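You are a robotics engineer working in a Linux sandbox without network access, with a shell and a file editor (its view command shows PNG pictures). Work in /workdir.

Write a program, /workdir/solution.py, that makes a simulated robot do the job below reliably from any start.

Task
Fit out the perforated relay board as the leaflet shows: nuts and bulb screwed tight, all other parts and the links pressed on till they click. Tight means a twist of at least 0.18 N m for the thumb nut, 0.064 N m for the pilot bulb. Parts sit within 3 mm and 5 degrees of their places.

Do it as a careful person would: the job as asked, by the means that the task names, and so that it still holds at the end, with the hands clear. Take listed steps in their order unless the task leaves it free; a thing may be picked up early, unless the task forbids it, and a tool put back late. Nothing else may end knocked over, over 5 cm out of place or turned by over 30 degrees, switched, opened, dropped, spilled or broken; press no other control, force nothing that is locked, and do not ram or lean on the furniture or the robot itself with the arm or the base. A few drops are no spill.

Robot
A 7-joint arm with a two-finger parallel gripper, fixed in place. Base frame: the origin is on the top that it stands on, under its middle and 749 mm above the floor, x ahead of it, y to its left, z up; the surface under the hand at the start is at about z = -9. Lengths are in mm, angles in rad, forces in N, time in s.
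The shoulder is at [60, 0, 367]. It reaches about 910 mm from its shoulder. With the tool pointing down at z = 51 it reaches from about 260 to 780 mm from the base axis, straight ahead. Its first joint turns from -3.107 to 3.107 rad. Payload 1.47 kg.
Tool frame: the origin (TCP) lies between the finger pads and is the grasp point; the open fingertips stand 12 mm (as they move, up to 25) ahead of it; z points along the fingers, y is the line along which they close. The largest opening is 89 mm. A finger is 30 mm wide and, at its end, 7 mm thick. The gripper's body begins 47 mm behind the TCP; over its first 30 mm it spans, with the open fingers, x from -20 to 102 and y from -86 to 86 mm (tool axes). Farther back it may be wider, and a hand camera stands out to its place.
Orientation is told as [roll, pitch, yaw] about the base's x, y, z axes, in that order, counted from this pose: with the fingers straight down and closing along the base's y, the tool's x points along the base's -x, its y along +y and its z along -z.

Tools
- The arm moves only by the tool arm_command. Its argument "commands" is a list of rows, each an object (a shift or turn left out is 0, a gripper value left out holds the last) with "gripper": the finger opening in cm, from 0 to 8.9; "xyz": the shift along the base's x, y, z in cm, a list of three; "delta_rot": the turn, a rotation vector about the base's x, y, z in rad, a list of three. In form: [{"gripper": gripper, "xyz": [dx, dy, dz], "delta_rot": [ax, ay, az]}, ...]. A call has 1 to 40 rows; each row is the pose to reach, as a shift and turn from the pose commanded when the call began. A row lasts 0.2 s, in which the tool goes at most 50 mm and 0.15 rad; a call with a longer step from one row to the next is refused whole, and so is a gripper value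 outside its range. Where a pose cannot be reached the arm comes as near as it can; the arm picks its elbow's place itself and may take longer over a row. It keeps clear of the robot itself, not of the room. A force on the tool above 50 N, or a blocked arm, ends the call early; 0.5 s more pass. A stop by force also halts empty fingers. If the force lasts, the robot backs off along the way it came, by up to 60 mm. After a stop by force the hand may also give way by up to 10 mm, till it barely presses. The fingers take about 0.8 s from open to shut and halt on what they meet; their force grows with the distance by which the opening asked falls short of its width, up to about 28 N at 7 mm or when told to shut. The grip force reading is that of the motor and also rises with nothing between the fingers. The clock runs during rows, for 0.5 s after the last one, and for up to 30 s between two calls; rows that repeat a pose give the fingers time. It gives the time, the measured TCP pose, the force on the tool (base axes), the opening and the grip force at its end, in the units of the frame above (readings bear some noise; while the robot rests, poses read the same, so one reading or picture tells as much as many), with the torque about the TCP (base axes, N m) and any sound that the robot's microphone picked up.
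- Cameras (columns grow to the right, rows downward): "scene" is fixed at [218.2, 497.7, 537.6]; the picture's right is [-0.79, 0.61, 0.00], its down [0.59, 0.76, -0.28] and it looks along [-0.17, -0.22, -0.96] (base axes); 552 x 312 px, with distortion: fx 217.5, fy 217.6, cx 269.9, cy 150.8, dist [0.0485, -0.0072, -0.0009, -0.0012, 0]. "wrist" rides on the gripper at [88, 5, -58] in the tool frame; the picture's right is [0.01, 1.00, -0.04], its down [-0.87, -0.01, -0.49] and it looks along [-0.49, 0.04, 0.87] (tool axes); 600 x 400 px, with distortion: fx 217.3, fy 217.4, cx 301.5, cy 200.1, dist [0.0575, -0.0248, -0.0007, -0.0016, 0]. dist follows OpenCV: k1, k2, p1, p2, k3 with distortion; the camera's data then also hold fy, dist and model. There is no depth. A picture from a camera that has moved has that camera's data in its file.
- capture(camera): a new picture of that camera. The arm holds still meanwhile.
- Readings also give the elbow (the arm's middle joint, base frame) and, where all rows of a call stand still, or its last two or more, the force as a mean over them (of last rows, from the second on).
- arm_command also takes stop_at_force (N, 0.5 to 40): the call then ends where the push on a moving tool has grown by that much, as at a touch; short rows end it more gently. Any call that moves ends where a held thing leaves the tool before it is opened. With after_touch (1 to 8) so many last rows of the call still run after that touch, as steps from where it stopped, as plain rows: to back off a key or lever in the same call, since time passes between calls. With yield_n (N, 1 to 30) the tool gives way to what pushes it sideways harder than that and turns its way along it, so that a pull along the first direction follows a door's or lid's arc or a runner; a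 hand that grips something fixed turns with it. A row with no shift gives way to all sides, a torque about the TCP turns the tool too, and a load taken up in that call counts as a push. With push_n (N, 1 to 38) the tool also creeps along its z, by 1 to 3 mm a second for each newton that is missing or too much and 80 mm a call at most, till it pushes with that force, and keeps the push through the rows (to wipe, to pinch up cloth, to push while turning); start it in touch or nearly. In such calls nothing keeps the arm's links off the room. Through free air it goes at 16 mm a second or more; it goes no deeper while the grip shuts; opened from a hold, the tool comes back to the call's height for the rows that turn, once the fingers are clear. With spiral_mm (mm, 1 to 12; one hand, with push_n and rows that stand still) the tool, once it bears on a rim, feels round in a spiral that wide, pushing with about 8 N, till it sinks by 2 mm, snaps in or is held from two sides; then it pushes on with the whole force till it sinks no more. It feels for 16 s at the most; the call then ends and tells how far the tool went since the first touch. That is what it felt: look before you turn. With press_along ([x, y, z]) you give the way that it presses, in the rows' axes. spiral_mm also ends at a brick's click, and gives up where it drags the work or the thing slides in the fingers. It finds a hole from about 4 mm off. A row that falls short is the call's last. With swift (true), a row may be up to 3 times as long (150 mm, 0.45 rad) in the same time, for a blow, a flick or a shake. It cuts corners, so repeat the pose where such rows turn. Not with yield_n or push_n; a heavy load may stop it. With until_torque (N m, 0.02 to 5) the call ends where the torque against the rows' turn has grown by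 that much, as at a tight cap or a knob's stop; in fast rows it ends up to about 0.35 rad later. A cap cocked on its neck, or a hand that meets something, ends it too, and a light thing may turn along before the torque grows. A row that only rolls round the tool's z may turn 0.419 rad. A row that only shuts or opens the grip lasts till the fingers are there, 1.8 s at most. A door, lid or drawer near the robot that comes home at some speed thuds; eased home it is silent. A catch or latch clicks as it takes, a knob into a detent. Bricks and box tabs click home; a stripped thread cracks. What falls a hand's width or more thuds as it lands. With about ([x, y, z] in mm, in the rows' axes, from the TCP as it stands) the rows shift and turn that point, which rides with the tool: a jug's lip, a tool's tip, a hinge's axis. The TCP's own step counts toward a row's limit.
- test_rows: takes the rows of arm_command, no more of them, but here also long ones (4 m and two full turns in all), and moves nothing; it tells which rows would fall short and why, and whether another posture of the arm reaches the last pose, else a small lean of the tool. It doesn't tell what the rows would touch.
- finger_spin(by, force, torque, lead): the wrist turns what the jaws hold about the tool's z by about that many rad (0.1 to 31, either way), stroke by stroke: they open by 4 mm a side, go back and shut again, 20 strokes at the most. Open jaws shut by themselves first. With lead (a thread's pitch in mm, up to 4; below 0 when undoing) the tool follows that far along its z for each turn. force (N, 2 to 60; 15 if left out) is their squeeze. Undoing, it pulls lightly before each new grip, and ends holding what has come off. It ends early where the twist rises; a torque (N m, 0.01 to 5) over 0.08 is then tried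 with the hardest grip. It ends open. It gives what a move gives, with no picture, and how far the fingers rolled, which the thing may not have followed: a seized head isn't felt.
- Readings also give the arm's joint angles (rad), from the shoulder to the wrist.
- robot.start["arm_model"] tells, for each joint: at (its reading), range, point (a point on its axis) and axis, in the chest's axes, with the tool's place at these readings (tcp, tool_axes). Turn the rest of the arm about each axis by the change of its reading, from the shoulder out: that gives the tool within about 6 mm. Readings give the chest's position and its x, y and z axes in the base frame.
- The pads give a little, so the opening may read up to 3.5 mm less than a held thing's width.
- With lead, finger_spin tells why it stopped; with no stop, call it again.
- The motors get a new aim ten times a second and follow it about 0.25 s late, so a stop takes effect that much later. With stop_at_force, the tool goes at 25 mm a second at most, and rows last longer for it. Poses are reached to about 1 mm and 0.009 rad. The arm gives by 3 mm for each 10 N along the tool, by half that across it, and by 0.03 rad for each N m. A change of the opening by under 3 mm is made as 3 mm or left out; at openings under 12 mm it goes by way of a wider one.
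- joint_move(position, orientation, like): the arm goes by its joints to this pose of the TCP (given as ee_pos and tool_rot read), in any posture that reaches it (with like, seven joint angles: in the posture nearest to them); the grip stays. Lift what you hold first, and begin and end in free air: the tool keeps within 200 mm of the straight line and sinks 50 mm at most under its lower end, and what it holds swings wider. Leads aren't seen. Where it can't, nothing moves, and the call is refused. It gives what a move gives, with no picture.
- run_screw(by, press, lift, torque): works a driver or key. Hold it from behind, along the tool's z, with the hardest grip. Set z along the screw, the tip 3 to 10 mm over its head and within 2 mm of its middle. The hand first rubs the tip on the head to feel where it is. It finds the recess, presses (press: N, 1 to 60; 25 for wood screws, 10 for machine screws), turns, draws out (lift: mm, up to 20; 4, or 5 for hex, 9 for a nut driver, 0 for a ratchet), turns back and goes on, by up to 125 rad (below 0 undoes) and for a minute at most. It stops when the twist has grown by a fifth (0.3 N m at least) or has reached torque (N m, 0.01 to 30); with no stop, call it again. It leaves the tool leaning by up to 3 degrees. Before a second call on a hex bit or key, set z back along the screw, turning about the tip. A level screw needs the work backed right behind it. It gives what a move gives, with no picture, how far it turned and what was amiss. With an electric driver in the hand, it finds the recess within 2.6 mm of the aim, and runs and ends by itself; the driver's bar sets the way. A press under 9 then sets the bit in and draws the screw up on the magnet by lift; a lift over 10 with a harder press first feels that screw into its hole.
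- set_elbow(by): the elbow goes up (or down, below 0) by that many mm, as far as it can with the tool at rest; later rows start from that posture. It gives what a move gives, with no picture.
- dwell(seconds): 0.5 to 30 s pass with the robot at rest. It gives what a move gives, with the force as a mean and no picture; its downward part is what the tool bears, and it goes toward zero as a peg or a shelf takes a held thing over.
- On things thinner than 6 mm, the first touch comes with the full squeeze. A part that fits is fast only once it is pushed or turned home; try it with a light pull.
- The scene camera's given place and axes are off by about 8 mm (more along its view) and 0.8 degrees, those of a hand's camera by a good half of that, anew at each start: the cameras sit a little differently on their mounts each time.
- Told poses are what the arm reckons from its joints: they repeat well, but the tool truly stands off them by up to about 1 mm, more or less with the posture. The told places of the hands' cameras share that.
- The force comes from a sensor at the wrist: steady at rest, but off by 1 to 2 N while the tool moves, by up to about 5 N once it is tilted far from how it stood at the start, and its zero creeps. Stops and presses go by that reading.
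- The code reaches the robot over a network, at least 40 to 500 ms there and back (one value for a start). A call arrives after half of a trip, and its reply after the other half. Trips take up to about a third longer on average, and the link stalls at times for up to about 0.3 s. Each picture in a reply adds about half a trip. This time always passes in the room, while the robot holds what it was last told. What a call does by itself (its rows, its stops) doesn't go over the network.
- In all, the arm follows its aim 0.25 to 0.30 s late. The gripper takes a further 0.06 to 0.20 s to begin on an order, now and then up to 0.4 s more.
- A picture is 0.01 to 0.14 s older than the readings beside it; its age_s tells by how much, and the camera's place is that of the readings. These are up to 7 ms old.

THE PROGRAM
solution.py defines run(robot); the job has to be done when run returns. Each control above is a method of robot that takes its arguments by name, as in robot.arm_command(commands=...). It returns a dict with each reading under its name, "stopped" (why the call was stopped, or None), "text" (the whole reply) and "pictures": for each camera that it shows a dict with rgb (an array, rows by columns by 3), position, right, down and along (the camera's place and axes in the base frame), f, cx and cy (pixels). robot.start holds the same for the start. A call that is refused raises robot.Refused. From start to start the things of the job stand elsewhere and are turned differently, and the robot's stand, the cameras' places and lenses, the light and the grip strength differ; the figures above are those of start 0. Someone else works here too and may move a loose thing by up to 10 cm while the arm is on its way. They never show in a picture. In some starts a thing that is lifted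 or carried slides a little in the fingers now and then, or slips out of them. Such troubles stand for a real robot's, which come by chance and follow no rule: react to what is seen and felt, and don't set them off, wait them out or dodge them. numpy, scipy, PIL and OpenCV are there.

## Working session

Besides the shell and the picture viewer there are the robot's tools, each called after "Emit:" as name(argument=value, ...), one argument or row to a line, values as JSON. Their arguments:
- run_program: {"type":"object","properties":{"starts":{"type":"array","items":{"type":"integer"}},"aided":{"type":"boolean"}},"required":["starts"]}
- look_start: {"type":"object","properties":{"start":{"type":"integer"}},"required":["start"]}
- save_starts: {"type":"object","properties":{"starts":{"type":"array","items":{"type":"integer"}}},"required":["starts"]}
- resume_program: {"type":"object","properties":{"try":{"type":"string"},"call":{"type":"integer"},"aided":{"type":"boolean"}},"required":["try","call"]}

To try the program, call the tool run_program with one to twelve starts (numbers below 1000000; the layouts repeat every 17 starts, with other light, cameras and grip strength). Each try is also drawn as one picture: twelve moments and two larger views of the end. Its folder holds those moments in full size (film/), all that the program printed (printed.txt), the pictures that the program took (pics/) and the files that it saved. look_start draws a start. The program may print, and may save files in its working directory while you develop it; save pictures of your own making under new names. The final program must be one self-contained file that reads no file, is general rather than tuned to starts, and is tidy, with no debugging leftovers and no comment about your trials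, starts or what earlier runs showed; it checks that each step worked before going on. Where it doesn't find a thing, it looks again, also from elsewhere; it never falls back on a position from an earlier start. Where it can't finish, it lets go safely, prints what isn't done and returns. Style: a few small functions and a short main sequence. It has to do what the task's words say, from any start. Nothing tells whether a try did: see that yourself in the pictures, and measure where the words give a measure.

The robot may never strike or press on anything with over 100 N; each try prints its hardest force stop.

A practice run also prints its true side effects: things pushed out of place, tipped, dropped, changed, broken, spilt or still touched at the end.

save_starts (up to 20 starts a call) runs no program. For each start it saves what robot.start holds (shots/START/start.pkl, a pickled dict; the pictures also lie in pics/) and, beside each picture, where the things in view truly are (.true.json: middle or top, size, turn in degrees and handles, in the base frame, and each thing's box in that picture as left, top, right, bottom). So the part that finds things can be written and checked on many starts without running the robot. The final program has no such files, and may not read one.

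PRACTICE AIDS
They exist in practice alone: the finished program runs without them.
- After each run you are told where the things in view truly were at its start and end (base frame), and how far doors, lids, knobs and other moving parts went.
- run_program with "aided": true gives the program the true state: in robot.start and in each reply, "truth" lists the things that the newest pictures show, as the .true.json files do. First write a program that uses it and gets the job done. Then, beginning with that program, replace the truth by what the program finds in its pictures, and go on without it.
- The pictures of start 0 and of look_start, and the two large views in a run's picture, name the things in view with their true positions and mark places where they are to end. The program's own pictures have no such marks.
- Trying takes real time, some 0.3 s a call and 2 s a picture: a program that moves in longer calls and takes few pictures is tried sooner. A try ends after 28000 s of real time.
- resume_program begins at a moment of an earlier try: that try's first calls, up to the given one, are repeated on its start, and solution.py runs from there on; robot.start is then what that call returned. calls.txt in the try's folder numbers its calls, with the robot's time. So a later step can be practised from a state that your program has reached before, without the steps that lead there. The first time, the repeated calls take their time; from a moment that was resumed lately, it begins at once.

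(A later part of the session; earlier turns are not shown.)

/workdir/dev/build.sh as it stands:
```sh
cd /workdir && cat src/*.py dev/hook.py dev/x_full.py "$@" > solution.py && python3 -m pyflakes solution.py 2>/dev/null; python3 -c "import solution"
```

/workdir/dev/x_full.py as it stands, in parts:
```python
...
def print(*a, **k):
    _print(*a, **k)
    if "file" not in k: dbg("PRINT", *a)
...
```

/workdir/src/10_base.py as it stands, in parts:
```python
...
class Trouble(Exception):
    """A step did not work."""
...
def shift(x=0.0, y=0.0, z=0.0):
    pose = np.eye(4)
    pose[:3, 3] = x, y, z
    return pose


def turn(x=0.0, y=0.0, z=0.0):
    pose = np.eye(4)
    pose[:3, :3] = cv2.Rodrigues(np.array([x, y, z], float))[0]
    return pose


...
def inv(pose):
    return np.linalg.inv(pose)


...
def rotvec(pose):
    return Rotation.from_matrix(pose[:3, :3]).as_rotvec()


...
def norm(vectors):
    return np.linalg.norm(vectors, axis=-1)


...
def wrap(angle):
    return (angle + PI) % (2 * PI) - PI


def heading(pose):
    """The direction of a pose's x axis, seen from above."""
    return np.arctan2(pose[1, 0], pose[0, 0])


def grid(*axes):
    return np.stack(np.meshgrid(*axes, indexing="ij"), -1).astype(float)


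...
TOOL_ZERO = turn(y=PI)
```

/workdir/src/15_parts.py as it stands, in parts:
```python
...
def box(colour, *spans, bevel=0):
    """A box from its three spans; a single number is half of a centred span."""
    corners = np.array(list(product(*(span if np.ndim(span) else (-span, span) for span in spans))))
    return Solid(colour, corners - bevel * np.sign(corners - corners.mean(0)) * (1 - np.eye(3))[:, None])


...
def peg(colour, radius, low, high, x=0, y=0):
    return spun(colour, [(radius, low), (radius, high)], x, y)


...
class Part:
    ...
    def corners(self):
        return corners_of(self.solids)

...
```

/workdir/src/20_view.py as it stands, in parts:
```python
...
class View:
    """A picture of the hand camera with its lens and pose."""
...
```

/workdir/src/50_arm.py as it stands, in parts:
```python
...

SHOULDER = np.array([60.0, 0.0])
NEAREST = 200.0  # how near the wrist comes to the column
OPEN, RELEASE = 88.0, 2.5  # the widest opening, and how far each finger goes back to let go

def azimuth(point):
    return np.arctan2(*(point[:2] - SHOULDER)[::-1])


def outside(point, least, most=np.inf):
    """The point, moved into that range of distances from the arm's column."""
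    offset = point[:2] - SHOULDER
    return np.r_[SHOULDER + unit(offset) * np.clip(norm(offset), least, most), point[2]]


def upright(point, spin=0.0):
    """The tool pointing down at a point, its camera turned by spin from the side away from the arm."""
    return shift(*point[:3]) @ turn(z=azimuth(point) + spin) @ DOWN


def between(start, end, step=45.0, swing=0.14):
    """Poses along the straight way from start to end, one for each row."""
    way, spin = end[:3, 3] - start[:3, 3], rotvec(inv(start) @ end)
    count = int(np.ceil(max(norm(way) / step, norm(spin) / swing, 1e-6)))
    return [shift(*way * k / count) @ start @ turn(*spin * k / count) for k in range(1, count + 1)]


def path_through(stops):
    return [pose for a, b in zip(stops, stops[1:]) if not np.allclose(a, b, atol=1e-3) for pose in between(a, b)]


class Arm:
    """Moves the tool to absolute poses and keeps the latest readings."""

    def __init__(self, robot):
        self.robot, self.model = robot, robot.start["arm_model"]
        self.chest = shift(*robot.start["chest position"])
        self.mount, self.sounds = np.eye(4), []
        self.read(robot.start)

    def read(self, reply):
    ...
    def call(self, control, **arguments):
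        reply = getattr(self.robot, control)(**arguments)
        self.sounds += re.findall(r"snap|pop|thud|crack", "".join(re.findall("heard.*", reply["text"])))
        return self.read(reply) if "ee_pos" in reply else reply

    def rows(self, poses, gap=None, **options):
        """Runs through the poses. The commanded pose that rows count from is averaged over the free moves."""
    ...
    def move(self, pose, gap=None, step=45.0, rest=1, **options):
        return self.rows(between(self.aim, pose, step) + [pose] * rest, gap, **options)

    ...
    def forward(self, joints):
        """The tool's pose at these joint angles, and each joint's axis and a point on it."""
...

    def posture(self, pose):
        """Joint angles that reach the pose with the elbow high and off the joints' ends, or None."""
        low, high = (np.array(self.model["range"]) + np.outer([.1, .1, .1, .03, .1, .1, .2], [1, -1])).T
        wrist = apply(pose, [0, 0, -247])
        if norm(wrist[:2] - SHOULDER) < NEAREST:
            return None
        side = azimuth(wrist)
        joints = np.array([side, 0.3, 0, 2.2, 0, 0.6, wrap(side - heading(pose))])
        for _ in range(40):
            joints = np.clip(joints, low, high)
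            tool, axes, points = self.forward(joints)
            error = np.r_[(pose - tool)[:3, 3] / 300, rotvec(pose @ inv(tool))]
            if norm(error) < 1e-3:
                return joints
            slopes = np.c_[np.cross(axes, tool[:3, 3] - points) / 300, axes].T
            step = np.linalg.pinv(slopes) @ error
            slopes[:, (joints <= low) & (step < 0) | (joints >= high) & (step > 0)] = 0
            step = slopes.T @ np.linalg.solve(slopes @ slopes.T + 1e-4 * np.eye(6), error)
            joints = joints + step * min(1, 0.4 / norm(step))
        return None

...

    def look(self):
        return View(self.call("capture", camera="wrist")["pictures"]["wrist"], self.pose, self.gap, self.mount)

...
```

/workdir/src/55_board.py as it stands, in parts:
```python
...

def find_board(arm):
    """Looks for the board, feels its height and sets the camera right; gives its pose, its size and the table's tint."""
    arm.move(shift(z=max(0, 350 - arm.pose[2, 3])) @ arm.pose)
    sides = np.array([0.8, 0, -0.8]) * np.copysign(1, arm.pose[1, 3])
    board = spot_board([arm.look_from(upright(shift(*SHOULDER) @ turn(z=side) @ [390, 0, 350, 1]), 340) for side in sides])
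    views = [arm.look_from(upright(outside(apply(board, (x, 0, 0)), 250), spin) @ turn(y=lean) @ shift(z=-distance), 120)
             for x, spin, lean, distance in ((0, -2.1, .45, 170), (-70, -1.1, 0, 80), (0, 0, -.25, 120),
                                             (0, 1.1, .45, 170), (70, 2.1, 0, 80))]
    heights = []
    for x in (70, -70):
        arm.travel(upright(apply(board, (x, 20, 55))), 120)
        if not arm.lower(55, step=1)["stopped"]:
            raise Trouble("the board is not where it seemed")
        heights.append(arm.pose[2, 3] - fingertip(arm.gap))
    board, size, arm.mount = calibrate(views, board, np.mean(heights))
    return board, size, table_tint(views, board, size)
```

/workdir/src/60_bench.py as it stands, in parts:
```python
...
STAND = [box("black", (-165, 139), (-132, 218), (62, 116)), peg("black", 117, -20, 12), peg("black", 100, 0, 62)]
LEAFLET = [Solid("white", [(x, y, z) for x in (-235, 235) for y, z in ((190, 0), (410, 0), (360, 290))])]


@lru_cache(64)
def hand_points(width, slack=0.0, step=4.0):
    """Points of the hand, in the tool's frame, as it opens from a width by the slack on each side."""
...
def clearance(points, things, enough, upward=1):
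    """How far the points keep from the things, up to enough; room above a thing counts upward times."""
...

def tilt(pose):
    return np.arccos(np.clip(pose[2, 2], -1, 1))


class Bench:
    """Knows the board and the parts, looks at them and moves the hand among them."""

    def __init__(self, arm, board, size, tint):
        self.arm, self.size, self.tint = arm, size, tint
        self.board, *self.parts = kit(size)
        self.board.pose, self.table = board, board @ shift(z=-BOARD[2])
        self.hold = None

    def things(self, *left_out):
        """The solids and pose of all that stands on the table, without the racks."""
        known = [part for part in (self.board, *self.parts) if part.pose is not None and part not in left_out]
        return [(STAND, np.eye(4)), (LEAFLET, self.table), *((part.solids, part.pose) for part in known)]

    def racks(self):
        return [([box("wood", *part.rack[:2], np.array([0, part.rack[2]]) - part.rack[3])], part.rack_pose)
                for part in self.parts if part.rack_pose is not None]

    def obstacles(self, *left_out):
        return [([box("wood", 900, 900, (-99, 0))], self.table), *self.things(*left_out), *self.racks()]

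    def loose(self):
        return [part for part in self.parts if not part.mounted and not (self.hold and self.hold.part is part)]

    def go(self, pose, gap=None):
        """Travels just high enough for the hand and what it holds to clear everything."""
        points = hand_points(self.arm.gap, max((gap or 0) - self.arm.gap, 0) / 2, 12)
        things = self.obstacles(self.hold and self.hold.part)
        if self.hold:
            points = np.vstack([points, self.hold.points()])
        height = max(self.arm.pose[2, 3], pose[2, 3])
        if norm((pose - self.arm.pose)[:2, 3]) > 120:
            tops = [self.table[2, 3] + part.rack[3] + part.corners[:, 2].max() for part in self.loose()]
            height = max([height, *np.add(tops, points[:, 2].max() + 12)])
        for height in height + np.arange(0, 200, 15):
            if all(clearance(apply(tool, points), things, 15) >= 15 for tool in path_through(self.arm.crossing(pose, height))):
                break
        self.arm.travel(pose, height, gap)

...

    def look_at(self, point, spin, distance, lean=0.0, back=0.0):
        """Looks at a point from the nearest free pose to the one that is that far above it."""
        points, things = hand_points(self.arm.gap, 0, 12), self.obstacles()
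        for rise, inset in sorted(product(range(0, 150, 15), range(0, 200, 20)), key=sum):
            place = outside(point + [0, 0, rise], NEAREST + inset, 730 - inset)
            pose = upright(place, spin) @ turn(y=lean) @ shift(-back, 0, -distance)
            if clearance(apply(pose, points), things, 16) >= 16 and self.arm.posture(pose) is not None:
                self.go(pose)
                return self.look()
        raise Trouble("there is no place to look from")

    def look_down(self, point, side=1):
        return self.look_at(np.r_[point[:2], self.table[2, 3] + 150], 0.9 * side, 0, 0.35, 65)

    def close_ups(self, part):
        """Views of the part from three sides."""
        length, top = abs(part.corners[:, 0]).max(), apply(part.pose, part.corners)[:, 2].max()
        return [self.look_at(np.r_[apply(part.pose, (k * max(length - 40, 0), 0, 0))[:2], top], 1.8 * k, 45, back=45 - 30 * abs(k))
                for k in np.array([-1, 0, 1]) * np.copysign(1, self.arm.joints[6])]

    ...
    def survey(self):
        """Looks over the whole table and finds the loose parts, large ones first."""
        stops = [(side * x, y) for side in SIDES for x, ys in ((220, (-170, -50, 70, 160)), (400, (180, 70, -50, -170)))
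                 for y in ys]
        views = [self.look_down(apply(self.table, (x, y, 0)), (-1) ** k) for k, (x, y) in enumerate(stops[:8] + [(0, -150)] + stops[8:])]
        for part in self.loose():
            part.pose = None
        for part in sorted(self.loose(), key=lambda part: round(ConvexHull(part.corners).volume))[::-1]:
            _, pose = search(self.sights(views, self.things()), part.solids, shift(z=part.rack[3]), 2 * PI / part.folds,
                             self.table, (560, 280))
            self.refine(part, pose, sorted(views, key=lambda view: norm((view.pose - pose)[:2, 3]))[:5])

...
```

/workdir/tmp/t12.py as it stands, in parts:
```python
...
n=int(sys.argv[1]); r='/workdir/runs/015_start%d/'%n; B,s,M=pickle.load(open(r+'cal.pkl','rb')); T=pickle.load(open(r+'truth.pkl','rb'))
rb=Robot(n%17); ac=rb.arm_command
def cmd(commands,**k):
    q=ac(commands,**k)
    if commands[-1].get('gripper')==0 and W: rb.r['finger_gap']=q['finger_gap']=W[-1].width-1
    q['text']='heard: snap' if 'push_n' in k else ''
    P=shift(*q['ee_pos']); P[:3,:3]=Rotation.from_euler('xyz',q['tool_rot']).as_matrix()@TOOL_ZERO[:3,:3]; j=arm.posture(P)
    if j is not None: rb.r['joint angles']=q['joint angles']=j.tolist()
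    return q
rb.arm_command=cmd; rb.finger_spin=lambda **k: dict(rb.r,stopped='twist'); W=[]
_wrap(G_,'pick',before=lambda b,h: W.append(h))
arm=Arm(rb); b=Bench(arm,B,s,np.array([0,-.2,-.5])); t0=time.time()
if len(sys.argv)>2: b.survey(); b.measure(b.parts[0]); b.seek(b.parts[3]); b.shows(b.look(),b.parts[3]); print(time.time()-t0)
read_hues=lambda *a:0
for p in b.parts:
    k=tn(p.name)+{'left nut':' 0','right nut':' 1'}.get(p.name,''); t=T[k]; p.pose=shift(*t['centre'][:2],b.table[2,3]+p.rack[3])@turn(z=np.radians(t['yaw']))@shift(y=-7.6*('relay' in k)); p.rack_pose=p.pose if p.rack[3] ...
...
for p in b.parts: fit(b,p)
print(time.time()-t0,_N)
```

View /workdir/tmp/a.png

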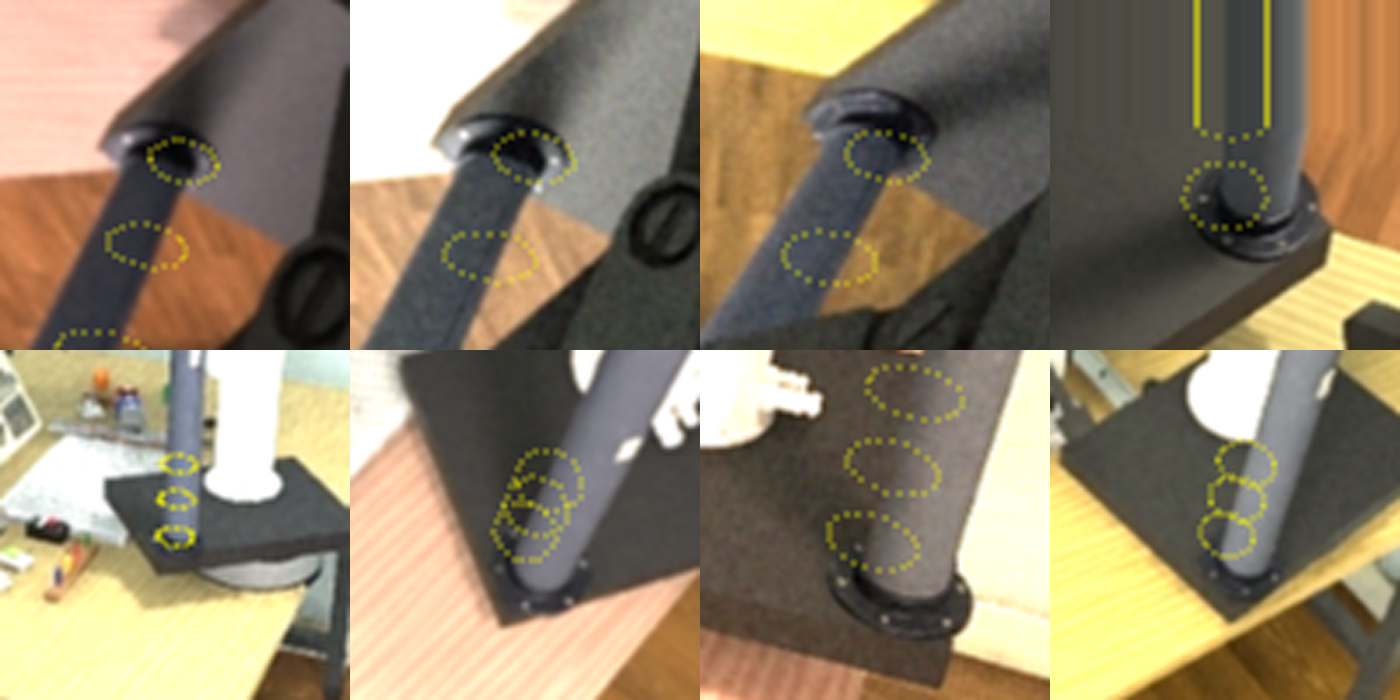

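```bash
cd /workdir
python3 - <<'E'
import re
s=open('src/50_arm.py').read()
a=s.index('    def posture(self, pose):')
s=s[:a]+'''    def posture(self, pose, joints=None):
        """Joint angles that reach the pose, near the given ones or else with the elbow high; None if there are none."""
        low, high = (np.array(self.model["range"]) + np.outer([.1, .1, .1, .03, .1, .1, .2], [1, -1]) * (joints is None)).T
        if joints is None:
            side = azimuth(apply(pose, [0, 0, -247]))
            joints = np.array([min(side, 1.3), 0.3, max(side - 1.3, 0), 2.2, 0, 0.6, wrap(side - heading(pose))])
        for _ in range(40):
            joints = np.clip(joints, low, high)
            tool, axes, points = self.forward(joints)
            error = np.r_[(pose - tool)[:3, 3] / 300, rotvec(pose @ inv(tool))]
            if norm(error) < 1e-3:
                links = np.linspace(points[1:, :2], points[:-1, :2])
                return joints if norm(links - MAST).min() > 118 and norm(points[4, :2] - SHOULDER) > 124 else None
            slopes = np.c_[np.cross(axes, tool[:3, 3] - points) / 300, axes].T
            step = np.linalg.pinv(slopes) @ error
            slopes[:, (joints <= low) & (step < 0) | (joints >= high) & (step > 0)] = 0
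            step = slopes.T @ np.linalg.solve(slopes @ slopes.T + 1e-4 * np.eye(6), error)
            joints = joints + step * min(1, 0.4 / norm(step))
        return None

    def sweep(self, start, end):
        """The tool's poses as the joints go evenly from start to end."""
        return [self.forward(joints)[0] for joints in np.linspace(start, end, 2 + int(norm((end - start) * LEVERS) / 30))]

    def swing(self, pose, joints):
        """Goes to the pose by the joints, in short legs."""
        for left in range(1 + int(norm((joints - self.joints)[:6]) / 1.4), 0, -1):
            stop = self.joints + (joints - self.joints) / left
            tool = self.forward(stop)[0] if left > 1 else pose
            angles = Rotation.from_matrix((tool @ TOOL_ZERO)[:3, :3]).as_euler("xyz")
            try:
                self.call("joint_move", position=tool[:3, 3].tolist(), orientation=angles.tolist(), like=stop.tolist())
            except self.robot.Refused:
                self.rows(path_through([self.aim, *self.sweep(self.joints, stop)[1:-1], tool]) + [tool])
            self.check_at(tool)

    def check_at(self, pose):
        if self.reply["stopped"] or norm((pose - self.pose)[:3, 3]) > 15:
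            raise Trouble(f"the arm did not get there ({self.reply['stopped']})")

    def travel(self, pose, floor, things=(), gap=None, load=()):
        """Goes up until the hand and its load will clear the floor's height and the things, across, and down to the pose."""
        points, things = np.vstack([hand_points(self.gap, 0, 12), *load]), [(STAND, np.eye(4)), *things]
        for height in min(self.aim[2, 3], pose[2, 3]) + np.arange(0, 400, 15):
            start, end = raised(self.aim, height), raised(pose, height)
            first, last = self.posture(start, self.joints), self.posture(end)
            if first is not None and last is not None and all(
                    swept[:, 2].min() > floor and clearance(swept, things, 15) >= 15
                    for swept in (apply(tool, points) for tool in self.sweep(first, last))):
                break
        else:
            raise Trouble("there is no free way")
        if start is not self.aim:
            self.move(start, rest=0)
            self.check_at(start)
        self.swing(end, last)
        if end is not pose or gap is not None and abs(gap - self.gap) > 1:
            self.move(pose, gap)
            self.check_at(pose)

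    def look(self):
        return View(self.call("capture", camera="wrist")["pictures"]["wrist"], self.pose, self.gap, self.mount)

    def look_from(self, pose, floor):
        self.travel(pose, floor)
        return self.look()
'''
s=s.replace('''SHOULDER = np.array([60.0, 0.0])
NEAREST = 200.0  # how near the wrist comes to the column
''','''SHOULDER, MAST = np.array([60.0, 0.0]), np.array([-112.0, 172.0])
STAND = [box("black", (-165, 139), (-132, 218), (62, 116)), peg("black", 117, -20, 12), peg("black", 100, 0, 62),
         peg("black", 40, 116, 1000, *MAST), peg("white", 66, 116, 420, *SHOULDER)]
LEVERS = np.array([500, 500, 500, 450, 250, 250, 120])  # about how far each joint moves the hand for a rad
NEAREST = 205.0  # how near the upright tool comes to the arm's column
''')
b=open('src/60_bench.py').read()
i=b.index('@lru_cache(64)'); j=b.index('class Bench')
helpers=b[i:j]
k=helpers.index('def tilt'); tiltf=helpers[k:]; helpers=helpers[:k]
b=b[:i]+b[j:]
b=re.sub(r'STAND = .*\n','',b)
s=s.replace('def between(start','''def raised(pose, height):
    """The pose itself if it is that high, or else the one that is that high above it."""
    return pose if pose[2, 3] >= height else shift(*outside(np.r_[pose[:2, 3], height], NEAREST) - pose[:3, 3]) @ pose


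def between(start''').replace('class Arm:',helpers+'class Arm:')
open('src/50_arm.py','w').write(s)
t=open('src/10_base.py').read().replace('def grid(',tiltf+'def grid('); open('src/10_base.py','w').write(t)
i=b.index('    def go(self'); j=b.index('    def look(self)')
b=b[:i]+'''    def go(self, pose, gap=None):
        """Travels to the pose; on a long way it keeps above all loose parts, wherever they may be."""
        far = norm((pose - self.arm.pose)[:2, 3]) > 120
        floor = self.table[2, 3] + 12 + far * max((part.rack[3] + part.corners[:, 2].max() for part in self.loose()), default=0)
        self.arm.travel(pose, floor, self.obstacles(self.hold and self.hold.part), gap, self.hold.points() if self.hold else ())

'''+b[j:]
i=b.index('        stops = [(side * x'); j=b.index('        for part in self.loose():\n            part.pose = None')
b=b[:i]+'''        views = [self.look_down(apply(self.table, (x, y, 0)), side) for x, side, ys in SURVEY for y in ys]
'''+b[j:]
b=b.replace('''LEAFLET = ''','''SURVEY = [(-400, 1, (-170, -50, 70, 180)), (-220, -1, (160, 70, -50, -170)), (0, -1, (-150,)),
          (220, 1, (-170, -50, 70, 160)), (400, -1, (180, 70, -50, -170))]  # each: x, the camera's side, and the ys
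LEAFLET = ''')
open('src/60_bench.py','w').write(b)
c=open('src/55_board.py').read()
c=c.replace('''\n\n\n\ndef find_board''','''\n\n\ndef find_board''').replace("arm.pose[2, 3])) @ arm.pose)","arm.pose[2, 3])) @ arm.pose, 0)").replace("[390, 0, 350, 1]), 340)","[390, 0, 350, 1]), 305)")
c=c.replace('''    views = [arm.look_from(upright(outside''','''    arm.travel(upright(outside(np.r_[board[:2, 3], 350], 250), -2.1), 305)
    views = [arm.look_from(upright(outside''').replace("shift(z=-distance), 120)","shift(z=-distance), 50)").replace("(x, 20, 55))), 120)","(x, 20, 55))), 45)")
open('src/55_board.py','w').write(c)
E
tail -20 src/55_board.py; grep -n "path_through\|crossing\|raise_elbow" src/*.py
```

```text
    return plane @ nudge(fit.x[6:12]), 1 + fit.x[12], nudge(fit.x)


def find_board(arm):
    """Looks for the board, feels its height and sets the camera right; gives its pose, its size and the table's tint."""
    arm.move(shift(z=max(0, 350 - arm.pose[2, 3])) @ arm.pose, 0)
    sides = np.array([0.8, 0, -0.8]) * np.copysign(1, arm.pose[1, 3])
    board = spot_board([arm.look_from(upright(shift(*SHOULDER) @ turn(z=side) @ [390, 0, 350, 1]), 305) for side in sides])
    arm.travel(upright(outside(np.r_[board[:2, 3], 350], 250), -2.1), 305)
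    views = [arm.look_from(upright(outside(apply(board, (x, 0, 0)), 250), spin) @ turn(y=lean) @ shift(z=-distance), 50)
             for x, spin, lean, distance in ((0, -2.1, .45, 170), (-70, -1.1, 0, 80), (0, 0, -.25, 120),
                                             (0, 1.1, .45, 170), (70, 2.1, 0, 80))]
    heights = []
    for x in (70, -70):
        arm.travel(upright(apply(board, (x, 20, 55))), 45)
        if not arm.lower(55, step=1)["stopped"]:
            raise Trouble("the board is not where it seemed")
        heights.append(arm.pose[2, 3] - fingertip(arm.gap))
    board, size, arm.mount = calibrate(views, board, np.mean(heights))
    return board, size, table_tint(views, board, size)
src/50_arm.py:39:def path_through(stops):
src/50_arm.py:156:                self.rows(path_through([self.aim, *self.sweep(self.joints, stop)[1:-1], tool]) + [tool])
```

```bash
cd /workdir && python3 - <<'E'
s=open('src/50_arm.py').read()
s=s.replace(''', peg("black", 100, 0, 62),
         peg("black", 40, 116, 1000, *MAST), peg("white", 66, 116, 420, *SHOULDER)]''',''', peg("black", 100, 0, 62)], np.eye(4)''')
s=s.replace("things=(), gap=None, load=()","things=(STAND,), gap=None, load=()").replace("points, things = np.vstack([hand_points(self.gap, 0, 12), *load]), [(STAND, np.eye(4)), *things]","points = np.vstack([hand_points(self.gap, 0, 12), *load])")
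open('src/50_arm.py','w').write(s)
b=open('src/60_bench.py').read()
b=b.replace("[(STAND, np.eye(4)), (LEAF","[STAND, (LEAF")
b=b.replace('''        return [([box("wood", 900, 900, (-99, 0))], self.table), *self.things(*left_out), *self.racks()]''','''        table, mast = box("wood", 900, 900, (-99, 0)), peg("black", 45, 0, 1000, *MAST)
        return [([table], self.table), ([mast], np.eye(4)), *self.things(*left_out), *self.racks()]''')
open('src/60_bench.py','w').write(b)
c=open('src/55_board.py').read().replace("    arm.travel(upright(outside(np.r_[board[:2, 3], 350], 250), -2.1), 305)\n","")
open('src/55_board.py','w').write(c)
t=open('tmp/t12.py').read()
t=t.replace("j=arm.posture(P)","j=arm.posture(P,np.array(rb.r['joint angles']))")
t=t.replace("rb.arm_command=cmd;","""JT=[0,0]
def jm(position,orientation,like):
    JT[0]+=1; JT[1]+=abs(np.subtract(like,rb.r['joint angles'])).max()/.9+.8
    rb.r.update({'ee_pos':position,'tool_rot':orientation,'joint angles':like}); return dict(rb.r)
rb.joint_move=jm
rb.arm_command=cmd;""").replace("print(time.time()-t0,_N)","print(n,time.time()-t0,_N,JT)")
t=t.replace("read_hues=lambda *a:0","read_hues=lambda *a:0\n[b.look_down(apply(b.table,(x,y,0)),side) for x,side,ys in SURVEY for y in ys]")
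open('tmp/t12.py','w').write(t)
E
bash dev/build.sh; cat tmp/par.sh; python3 tmp/t12.py 17
```

```text
export OMP_NUM_THREADS=1 OPENBLAS_NUM_THREADS=1
python3 $1 17 18 20 24 26 27 > tmp/o1.txt 2>&1 & python3 $1 28 30 31 32 33 9 > tmp/o2.txt 2>&1; wait; cat tmp/o1.txt tmp/o2.txtTraceback (most recent call last):
  File "/workdir/tmp/t12.py", line 25, in <module>
    [b.look_down(apply(b.table,(x,y,0)),side) for x,side,ys in SURVEY for y in ys]
     ~~~~~~~~~~~^^^^^^^^^^^^^^^^^^^^^^^^^^^^^
  File "<string>", line 895, in look_down
  File "<string>", line 892, in look_at
Trouble: there is no place to look from
```

```bash
cd /workdir && python3 - <<'E'
s=open('src/50_arm.py').read()
i=s.index('def outside'); j=s.index('def upright')
s=s[:i]+'''def within(point, inset=0.0):
    """The point, moved that far inside the range of the upright tool."""
    radius = np.clip(norm(point[:2] - SHOULDER), 205 + inset, 745 - inset)
    side = min(azimuth(point), 1.95 - inset / radius)
    return np.r_[SHOULDER + radius * np.array([np.cos(side), np.sin(side)]), point[2]]


'''+s[j:]
s=s.replace("NEAREST = 205.0  # how near the upright tool comes to the arm's column\n","")
s=s.replace('''    return pose if pose[2, 3] >= height else shift(*outside(np.r_[pose[:2, 3], height], NEAREST) - pose[:3, 3]) @ pose''','''    wrist, rise = apply(pose, [0, 0, -247]), height - pose[2, 3]
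    return shift(*(within(wrist, rise / 5) - wrist)[:2], rise) @ pose if rise > 0 else pose''')
open('src/50_arm.py','w').write(s)
b=open('src/60_bench.py').read().replace("place = outside(point + [0, 0, rise], NEAREST + inset, 730 - inset)\n            pose = upright(place, spin)","pose = upright(within(point + [0, 0, rise], inset), spin)")
open('src/60_bench.py','w').write(b)
c=open('src/55_board.py').read().replace("outside(apply(board, (x, 0, 0)), 250)","within(apply(board, (x, 0, 0)), 45)")
open('src/55_board.py','w').write(c)
E
bash dev/build.sh; export OMP_NUM_THREADS=1 OPENBLAS_NUM_THREADS=1; (for n in 17 18 20 24; do python3 tmp/t12.py $n; done > tmp/o1.txt 2>&1 &  for n in 28 32 27 33; do python3 tmp/t12.py $n; done > tmp/o2.txt 2>&1; wait); cat tmp/o1.txt tmp/o2.txt
```

```text
Traceback (most recent call last):
  File "/workdir/tmp/t12.py", line 25, in <module>
    [b.look_down(apply(b.table,(x,y,0)),side) for x,side,ys in SURVEY for y in ys]
     ~~~~~~~~~~~^^^^^^^^^^^^^^^^^^^^^^^^^^^^^
  File "<string>", line 895, in look_down
  File "<string>", line 890, in look_at
  File "<string>", line 877, in go
  File "<string>", line 718, in travel
Trouble: there is no free way
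blue link: there is no free way
blue link: there is no free way
blue link: there is no free way
blue link: there is no free way
blue link: there is no free way
blue link: there is no free way
yellow link: there is no free way
yellow link: there is no free way
yellow link: there is no free way
yellow link: there is no free way
yellow link: there is no free way
yellow link: there is no free way
18 39.60928463935852 [950] [270, np.float64(610.6553251339611)]
Traceback (most recent call last):
  File "/workdir/tmp/t12.py", line 25, in <module>
    [b.look_down(apply(b.table,(x,y,0)),side) for x,side,ys in SURVEY for y in ys]
     ~~~~~~~~~~~^^^^^^^^^^^^^^^^^^^^^^^^^^^^^
  File "<string>", line 895, in look_down
  File "<string>", line 890, in look_at
  File "<string>", line 877, in go
  File "<string>", line 718, in travel
Trouble: there is no free way
Traceback (most recent call last):
  File "/workdir/tmp/t12.py", line 27, in <module>
    k=tn(p.name)+{'left nut':' 0','right nut':' 1'}.get(p.name,''); t=T[k]; p.pose=shift(*t['centre'][:2],b.table[2,3]+p.rack[3])@turn(z=np.radians(t['yaw']))@shift(y=-7.6*('relay' in k)); p.rack_pose=p.pose if p.rack[3] else None
                                                                      ~^^^
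KeyError: 'batten lampholder'
blue link: there is no free way
blue link: there is no free way
blue link: there is no free way
blue link: there is no free way
blue link: there is no free way
blue link: there is no free way
yellow link: there is no free way
yellow link: there is no free way
yellow link: there is no free way
yellow link: there is no free way
yellow link: there is no free way
yellow link: there is no free way
red link: there is no free way
red link: there is no free way
red link: there is no free way
red link: there is no free way
red link: there is no free way
red link: there is no free way
green link: there is no free way
green link: there is no free way
green link: there is no free way
green link: there is no free way
green link: there is no free way
green link: there is no free way
fuse base: there is no free way
fuse base: there is no free way
fuse base: there is no free way
fuse base: there is no free way
fuse base: there is no free way
fuse base: there is no free way
breaker: there is no free way
breaker: there is no free way
breaker: there is no free way
breaker: there is no free way
breaker: there is no free way
breaker: there is no free way
switch: there is no free way
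switch: there is no free way
switch: there is no free way
switch: there is no free way
switch: there is no free way
switch: there is no free way
lampholder: there is no free way
lampholder: there is no free way
lampholder: there is no free way
lampholder: there is no free way
lampholder: there is no free way
lampholder: there is no free way
bulb: there is no free way
bulb: there is no free way
bulb: there is no free way
bulb: there is no free way
bulb: there is no free way
bulb: there is no free way
fuse carrier: there is no free way
fuse carrier: there is no free way
fuse carrier: there is no free way
fuse carrier: there is no free way
fuse carrier: there is no free way
fuse carrier: there is no free way
28 30.53966522216797 [558] [164, np.float64(364.73174536557576)]
32 35.172247648239136 [745] [218, np.float64(466.3844238609355)]
Traceback (most recent call last):
  File "/workdir/tmp/t12.py", line 27, in <module>
    k=tn(p.name)+{'left nut':' 0','right nut':' 1'}.get(p.name,''); t=T[k]; p.pose=shift(*t['centre'][:2],b.table[2,3]+p.rack[3])@turn(z=np.radians(t['yaw']))@shift(y=-7.6*('relay' in k)); p.rack_pose=p.pose if p.rack[3] else None
                                                                      ~^^^
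KeyError: 'batten lampholder'
33 20.475159645080566 [756] [223, np.float64(499.4740481384658)]
```

```bash
cd /workdir && python3 - <<'E'
t=open('tmp/t12.py').read()
t=t.replace("t=T[k]; p.pose","t=T.get(k) or dict(centre=apply(B,(470,-20,0)),yaw=0); p.pose")
t=t.replace("arm=Arm(rb);","""_tr=Arm.travel
def tr(self,pose,floor,things=(STAND,),gap=None,load=()):
    try: return _tr(self,pose,floor,things,gap,load)
    except Trouble:
        print('from',self.aim[:3,3].round(),self.joints,'to',pose[:3,3].round(),self.posture(pose),floor)
        points=np.vstack([hand_points(self.gap,0,12),*load])
        for h in min(self.aim[2,3],pose[2,3])+np.arange(0,400,30):
            a,e=raised(self.aim,h),raised(pose,h); f,l=self.posture(a,self.joints),self.posture(e)
            print(round(h),f,l,*([round(min(apply(t,points)[:,2].min() for t in self.sweep(f,l))),[(i,round(c)) for i,th in enumerate(things) if (c:=min(clearance(apply(t,points),[th],15) for t in self.sweep(f,l)))<15]] if f is not None and l is not None else ()))
        sys.exit()
Arm.travel=tr
arm=Arm(rb);""")
open('tmp/t12.py','w').write(t)
E
export OMP_NUM_THREADS=1 OPENBLAS_NUM_THREADS=1; (for n in 17 18; do python3 tmp/t12.py $n; done > tmp/o1.txt 2>&1 &  for n in 28 ; do python3 tmp/t12.py $n; done > tmp/o2.txt 2>&1; wait); cat tmp/o1.txt tmp/o2.txt
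```

```text
from [ 71. 291. 119.] [ 1.15 -0.1   0.43  2.9  -1.03  0.32  2.1 ] to [248. -99. 119.] [-0.91 -0.37  0.37  3.13  1.15  0.5  -2.25] 91.3163893330183
119 [ 1.15 -0.1   0.43  2.9  -1.03  0.32  2.1 ] [-0.91 -0.37  0.37  3.13  1.15  0.5  -2.25] 95 [(2, 3)]
149 [ 1.27 -0.27  0.39  2.95 -0.65  0.38  1.79] None
179 [ 1.4  -0.41  0.31  2.96 -0.45  0.5   1.61] None
209 [ 1.48 -0.52  0.26  2.94 -0.35  0.63  1.52] None
239 [ 1.52 -0.61  0.22  2.9  -0.3   0.75  1.46] None
269 [ 1.55 -0.68  0.2   2.85 -0.27  0.87  1.41] None
299 [ 1.56 -0.73  0.18  2.79 -0.26  0.97  1.37] None
329 [ 1.56 -0.76  0.15  2.72 -0.26  1.06  1.32] None
359 [ 1.56 -0.77  0.13  2.65 -0.26  1.14  1.28] None
389 [ 1.55 -0.78  0.12  2.57 -0.26  1.22  1.25] None
419 [ 1.55 -0.75  0.11  2.47 -0.26  1.29  1.22] None
449 [ 1.54 -0.72  0.1   2.37 -0.26  1.35  1.19] None
479 [ 1.53 -0.68  0.09  2.26 -0.26  1.41  1.16] None
509 [ 1.53 -0.63  0.09  2.15 -0.27  1.48  1.14] None
from [-33. 344. 101.] [ 1.3   0.18  0.48  2.65 -0.26  0.34  1.13] to [260. 276. 172.] [ 0.95 -0.13  0.    2.7   0.    0.57  0.05] 78.8500446486228
101 [ 1.3   0.18  0.48  2.65 -0.26  0.34  1.13] [ 0.95 -0.13  0.    2.7   0.    0.57  0.05] 54 [(8, 12), (13, 10)]
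131 [ 1.23  0.06  0.59  2.66 -0.08  0.43  1.  ] [ 0.95 -0.13  0.    2.7   0.    0.57  0.05] 84 [(13, 12)]
161 None [ 0.95 -0.13  0.    2.7   0.    0.57  0.05]
191 None [ 0.95 -0.19  0.    2.68  0.    0.65  0.05]
221 None [ 0.95 -0.27  0.    2.65  0.    0.76  0.05]
251 None [ 0.95 -0.33  0.    2.61  0.    0.87  0.05]
281 None [ 0.95 -0.38  0.    2.56  0.    0.97  0.05]
311 None [ 0.95 -0.42  0.    2.5   0.    1.07  0.05]
341 None [ 0.94 -0.45  0.    2.43  0.    1.16  0.05]
371 None [ 0.94 -0.47  0.    2.36  0.    1.25  0.05]
401 None [ 0.94 -0.47  0.    2.28  0.    1.34  0.05]
431 None [ 0.94 -0.47  0.    2.19  0.    1.42  0.05]
461 None [ 0.94 -0.46  0.    2.09  0.    1.51  0.05]
491 None [ 0.94 -0.44  0.    1.99  0.    1.59  0.05]
from [212.  57.  96.] [-0.34  0.    1.18  3.14  1.38 -0.   -0.56] to [ 346. -213.  163.] [-0.64 -0.05  0.    2.65  0.    0.54 -0.67] 71.86982801406634
96 None [-0.64 -0.05  0.    2.65  0.    0.54 -0.67]
126 None [-0.64 -0.05  0.    2.65  0.    0.54 -0.67]
156 None [-0.64 -0.05  0.    2.65  0.    0.54 -0.67]
186 None [-0.64 -0.12  0.    2.64  0.    0.63 -0.67]
216 None [-0.64 -0.2   0.    2.61  0.    0.73 -0.67]
246 None [-0.64 -0.27  0.    2.57  0.    0.84 -0.67]
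276 None [-0.64 -0.32  0.    2.52  0.    0.94 -0.67]
306 None [-0.64 -0.36  0.    2.46  0.    1.04 -0.67]
336 None [-0.64 -0.39  0.    2.4   0.    1.13 -0.67]
366 None [-0.64 -0.41  0.    2.33  0.    1.22 -0.67]
396 None [-0.64 -0.42  0.    2.25  0.    1.31 -0.67]
426 None [-0.64 -0.42  0.    2.16  0.    1.39 -0.67]
456 None [-0.64 -0.41  0.    2.07  0.    1.48 -0.67]
486 None [-0.64 -0.39  0.    1.97  0.    1.56 -0.67]
```

```bash
cd /workdir && python3 - <<'E'
s=open('src/50_arm.py').read()
i=s.index('    def posture'); j=s.index('    def sweep')
s=s[:i]+'''    def solve(self, pose, joints, margins=0.0):
        """The joint angles near these that reach the pose, or None."""
        low, high = (np.array(self.model["range"]) + np.outer(margins, [1, -1])).T
        for _ in range(40):
            joints = np.clip(joints, low, high)
            tool, axes, points = self.forward(joints)
            error = np.r_[(pose - tool)[:3, 3] / 300, rotvec(pose @ inv(tool))]
            if norm(error) < 1e-3:
                return joints
            slopes = np.c_[np.cross(axes, tool[:3, 3] - points) / 300, axes].T
            step = np.linalg.pinv(slopes) @ error
            slopes[:, (joints <= low) & (step < 0) | (joints >= high) & (step > 0)] = 0
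            step = slopes.T @ np.linalg.solve(slopes @ slopes.T + 1e-4 * np.eye(6), error)
            joints = joints + step * min(1, 0.4 / norm(step))
        return None

    def posture(self, pose):
        """Joint angles that reach the pose with the elbow high and the arm clear of its column and mast, or None."""
        wrist = apply(pose, WRIST)
        side = azimuth(wrist)
        seed = np.array([min(side, 1.3), 0.3, max(side - 1.3, 0), 2.2, 0, 0.6, wrap(side - heading(pose))])
        joints = self.solve(pose, seed, [.1, .1, .1, .03, .1, .1, .2]) if norm(wrist[:2] - SHOULDER) > 200 else None
        if joints is None:
            return None
        points = self.forward(joints)[2][:, :2]
        return joints if norm(np.linspace(points[1:], points[:-1]) - MAST).min() > 118 and norm(points[4] - SHOULDER) > 124 else None

'''+s[j:]
s=s.replace("1.95 - inset","1.8 - inset").replace("apply(pose, [0, 0, -247])","apply(pose, WRIST)").replace("LEVERS = ","WRIST = (0, 0, -247)  # in the tool's frame\nLEVERS = ",1)
s=s.replace('''        points = np.vstack([hand_points(self.gap, 0, 12), *load])
''','''        points, posture = np.vstack([hand_points(self.gap, 0, 12), *load]), self.posture(pose)
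        if posture is None:
            raise Trouble("out of reach")
''').replace("self.posture(start, self.joints), self.posture(end)","self.solve(start, self.joints), self.solve(end, posture)")
open('src/50_arm.py','w').write(s)
b=open('src/60_bench.py').read()
i=b.index('    def look_at'); j=b.index('    def close_ups')
b=b[:i]+'''    def look_at(self, point, spin, distance, back, lean=0.0):
        """Looks at a point from the nearest free pose to the one that is that far above it and back from it."""
        points, things = hand_points(self.arm.gap, 0, 12), self.obstacles()
        for rise, inset in sorted(product(range(0, 150, 15), range(0, 200, 20)), key=sum):
            pose = upright(within(point + [0, 0, rise], inset)) @ turn(y=lean) @ turn(z=-spin) @ shift(-back, 0, -distance)
            if clearance(apply(pose, points), things, 20) >= 20 and self.arm.posture(pose) is not None:
                self.go(pose)
                return self.look()
        raise Trouble("there is no place to look from")

    def look_down(self, point, side=1):
        lean = np.clip((norm(point[:2] - SHOULDER) - 250) / 300, 0, 0.35)
        return self.look_at(np.r_[point[:2], self.table[2, 3] + 150], 0.8 * side, 0, 65, lean)

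'''+b[j:]
b=b.replace("45, back=45 - 30","45, 45 - 30")
open('src/60_bench.py','w').write(b)
t=open('tmp/t12.py').read().replace("self.posture(a,self.joints),self.posture(e)","self.solve(a,self.joints),self.solve(e,self.posture(pose))").replace("j=arm.posture(P,","j=arm.solve(P,")
open('tmp/t12.py','w').write(t)
E
bash dev/build.sh; cat > tmp/smoke.sh <<'E'
export OMP_NUM_THREADS=1 OPENBLAS_NUM_THREADS=1; (for n in 17 18 20 24; do python3 tmp/t12.py $n; done > tmp/o1.txt 2>&1 &  for n in 28 32 27 33; do python3 tmp/t12.py $n; done > tmp/o2.txt 2>&1; wait); cat tmp/o1.txt tmp/o2.txt | uniq
E
bash tmp/smoke.sh
```

```text
lampholder: there is no way to hold it
17 193.91572523117065 [760] [227, np.float64(510.497453253007)]
18 35.880685329437256 [736] [211, np.float64(486.0705372948965)]
20 26.47353458404541 [716] [215, np.float64(476.52730938625575)]
lampholder: there is no way to hold it
24 180.39746689796448 [759] [231, np.float64(525.005404640068)]
28 95.15029525756836 [735] [226, np.float64(509.49084240997274)]
32 38.52749013900757 [716] [211, np.float64(463.82960352939796)]
lampholder: there is no way to hold it
from [ 311. -753.  106.] [-1.24  1.22 -0.02  0.92 -0.02  0.59  0.09] to [ 317. -777.  110.] None 10.665644515149502
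Traceback (most recent call last):
  File "/workdir/tmp/t12.py", line 24, in tr
    try: return _tr(self,pose,floor,things,gap,load)
                ~~~^^^^^^^^^^^^^^^^^^^^^^^^^^^^^^^^^
  File "<string>", line 719, in travel
Trouble: out of reach

During handling of the above exception, another exception occurred:

Traceback (most recent call last):
  File "/workdir/tmp/t12.py", line 40, in <module>
    for p in b.parts: fit(b,p)
                      ~~~^^^^^
  File "<string>", line 1262, in g
  File "<string>", line 1186, in fit
  File "<string>", line 1150, in mount
  File "<string>", line 1125, in screw
  File "<string>", line 887, in go
  File "/workdir/tmp/t12.py", line 29, in tr
    a,e=raised(self.aim,h),raised(pose,h); f,l=self.solve(a,self.joints),self.solve(e,self.posture(pose))
                                                                         ~~~~~~~~~~^^^^^^^^^^^^^^^^^^^^^^
  File "<string>", line 672, in solve
TypeError: '>=' not supported between instances of 'NoneType' and 'float'
33 23.83494281768799 [739] [223, np.float64(497.6406093134003)]
```

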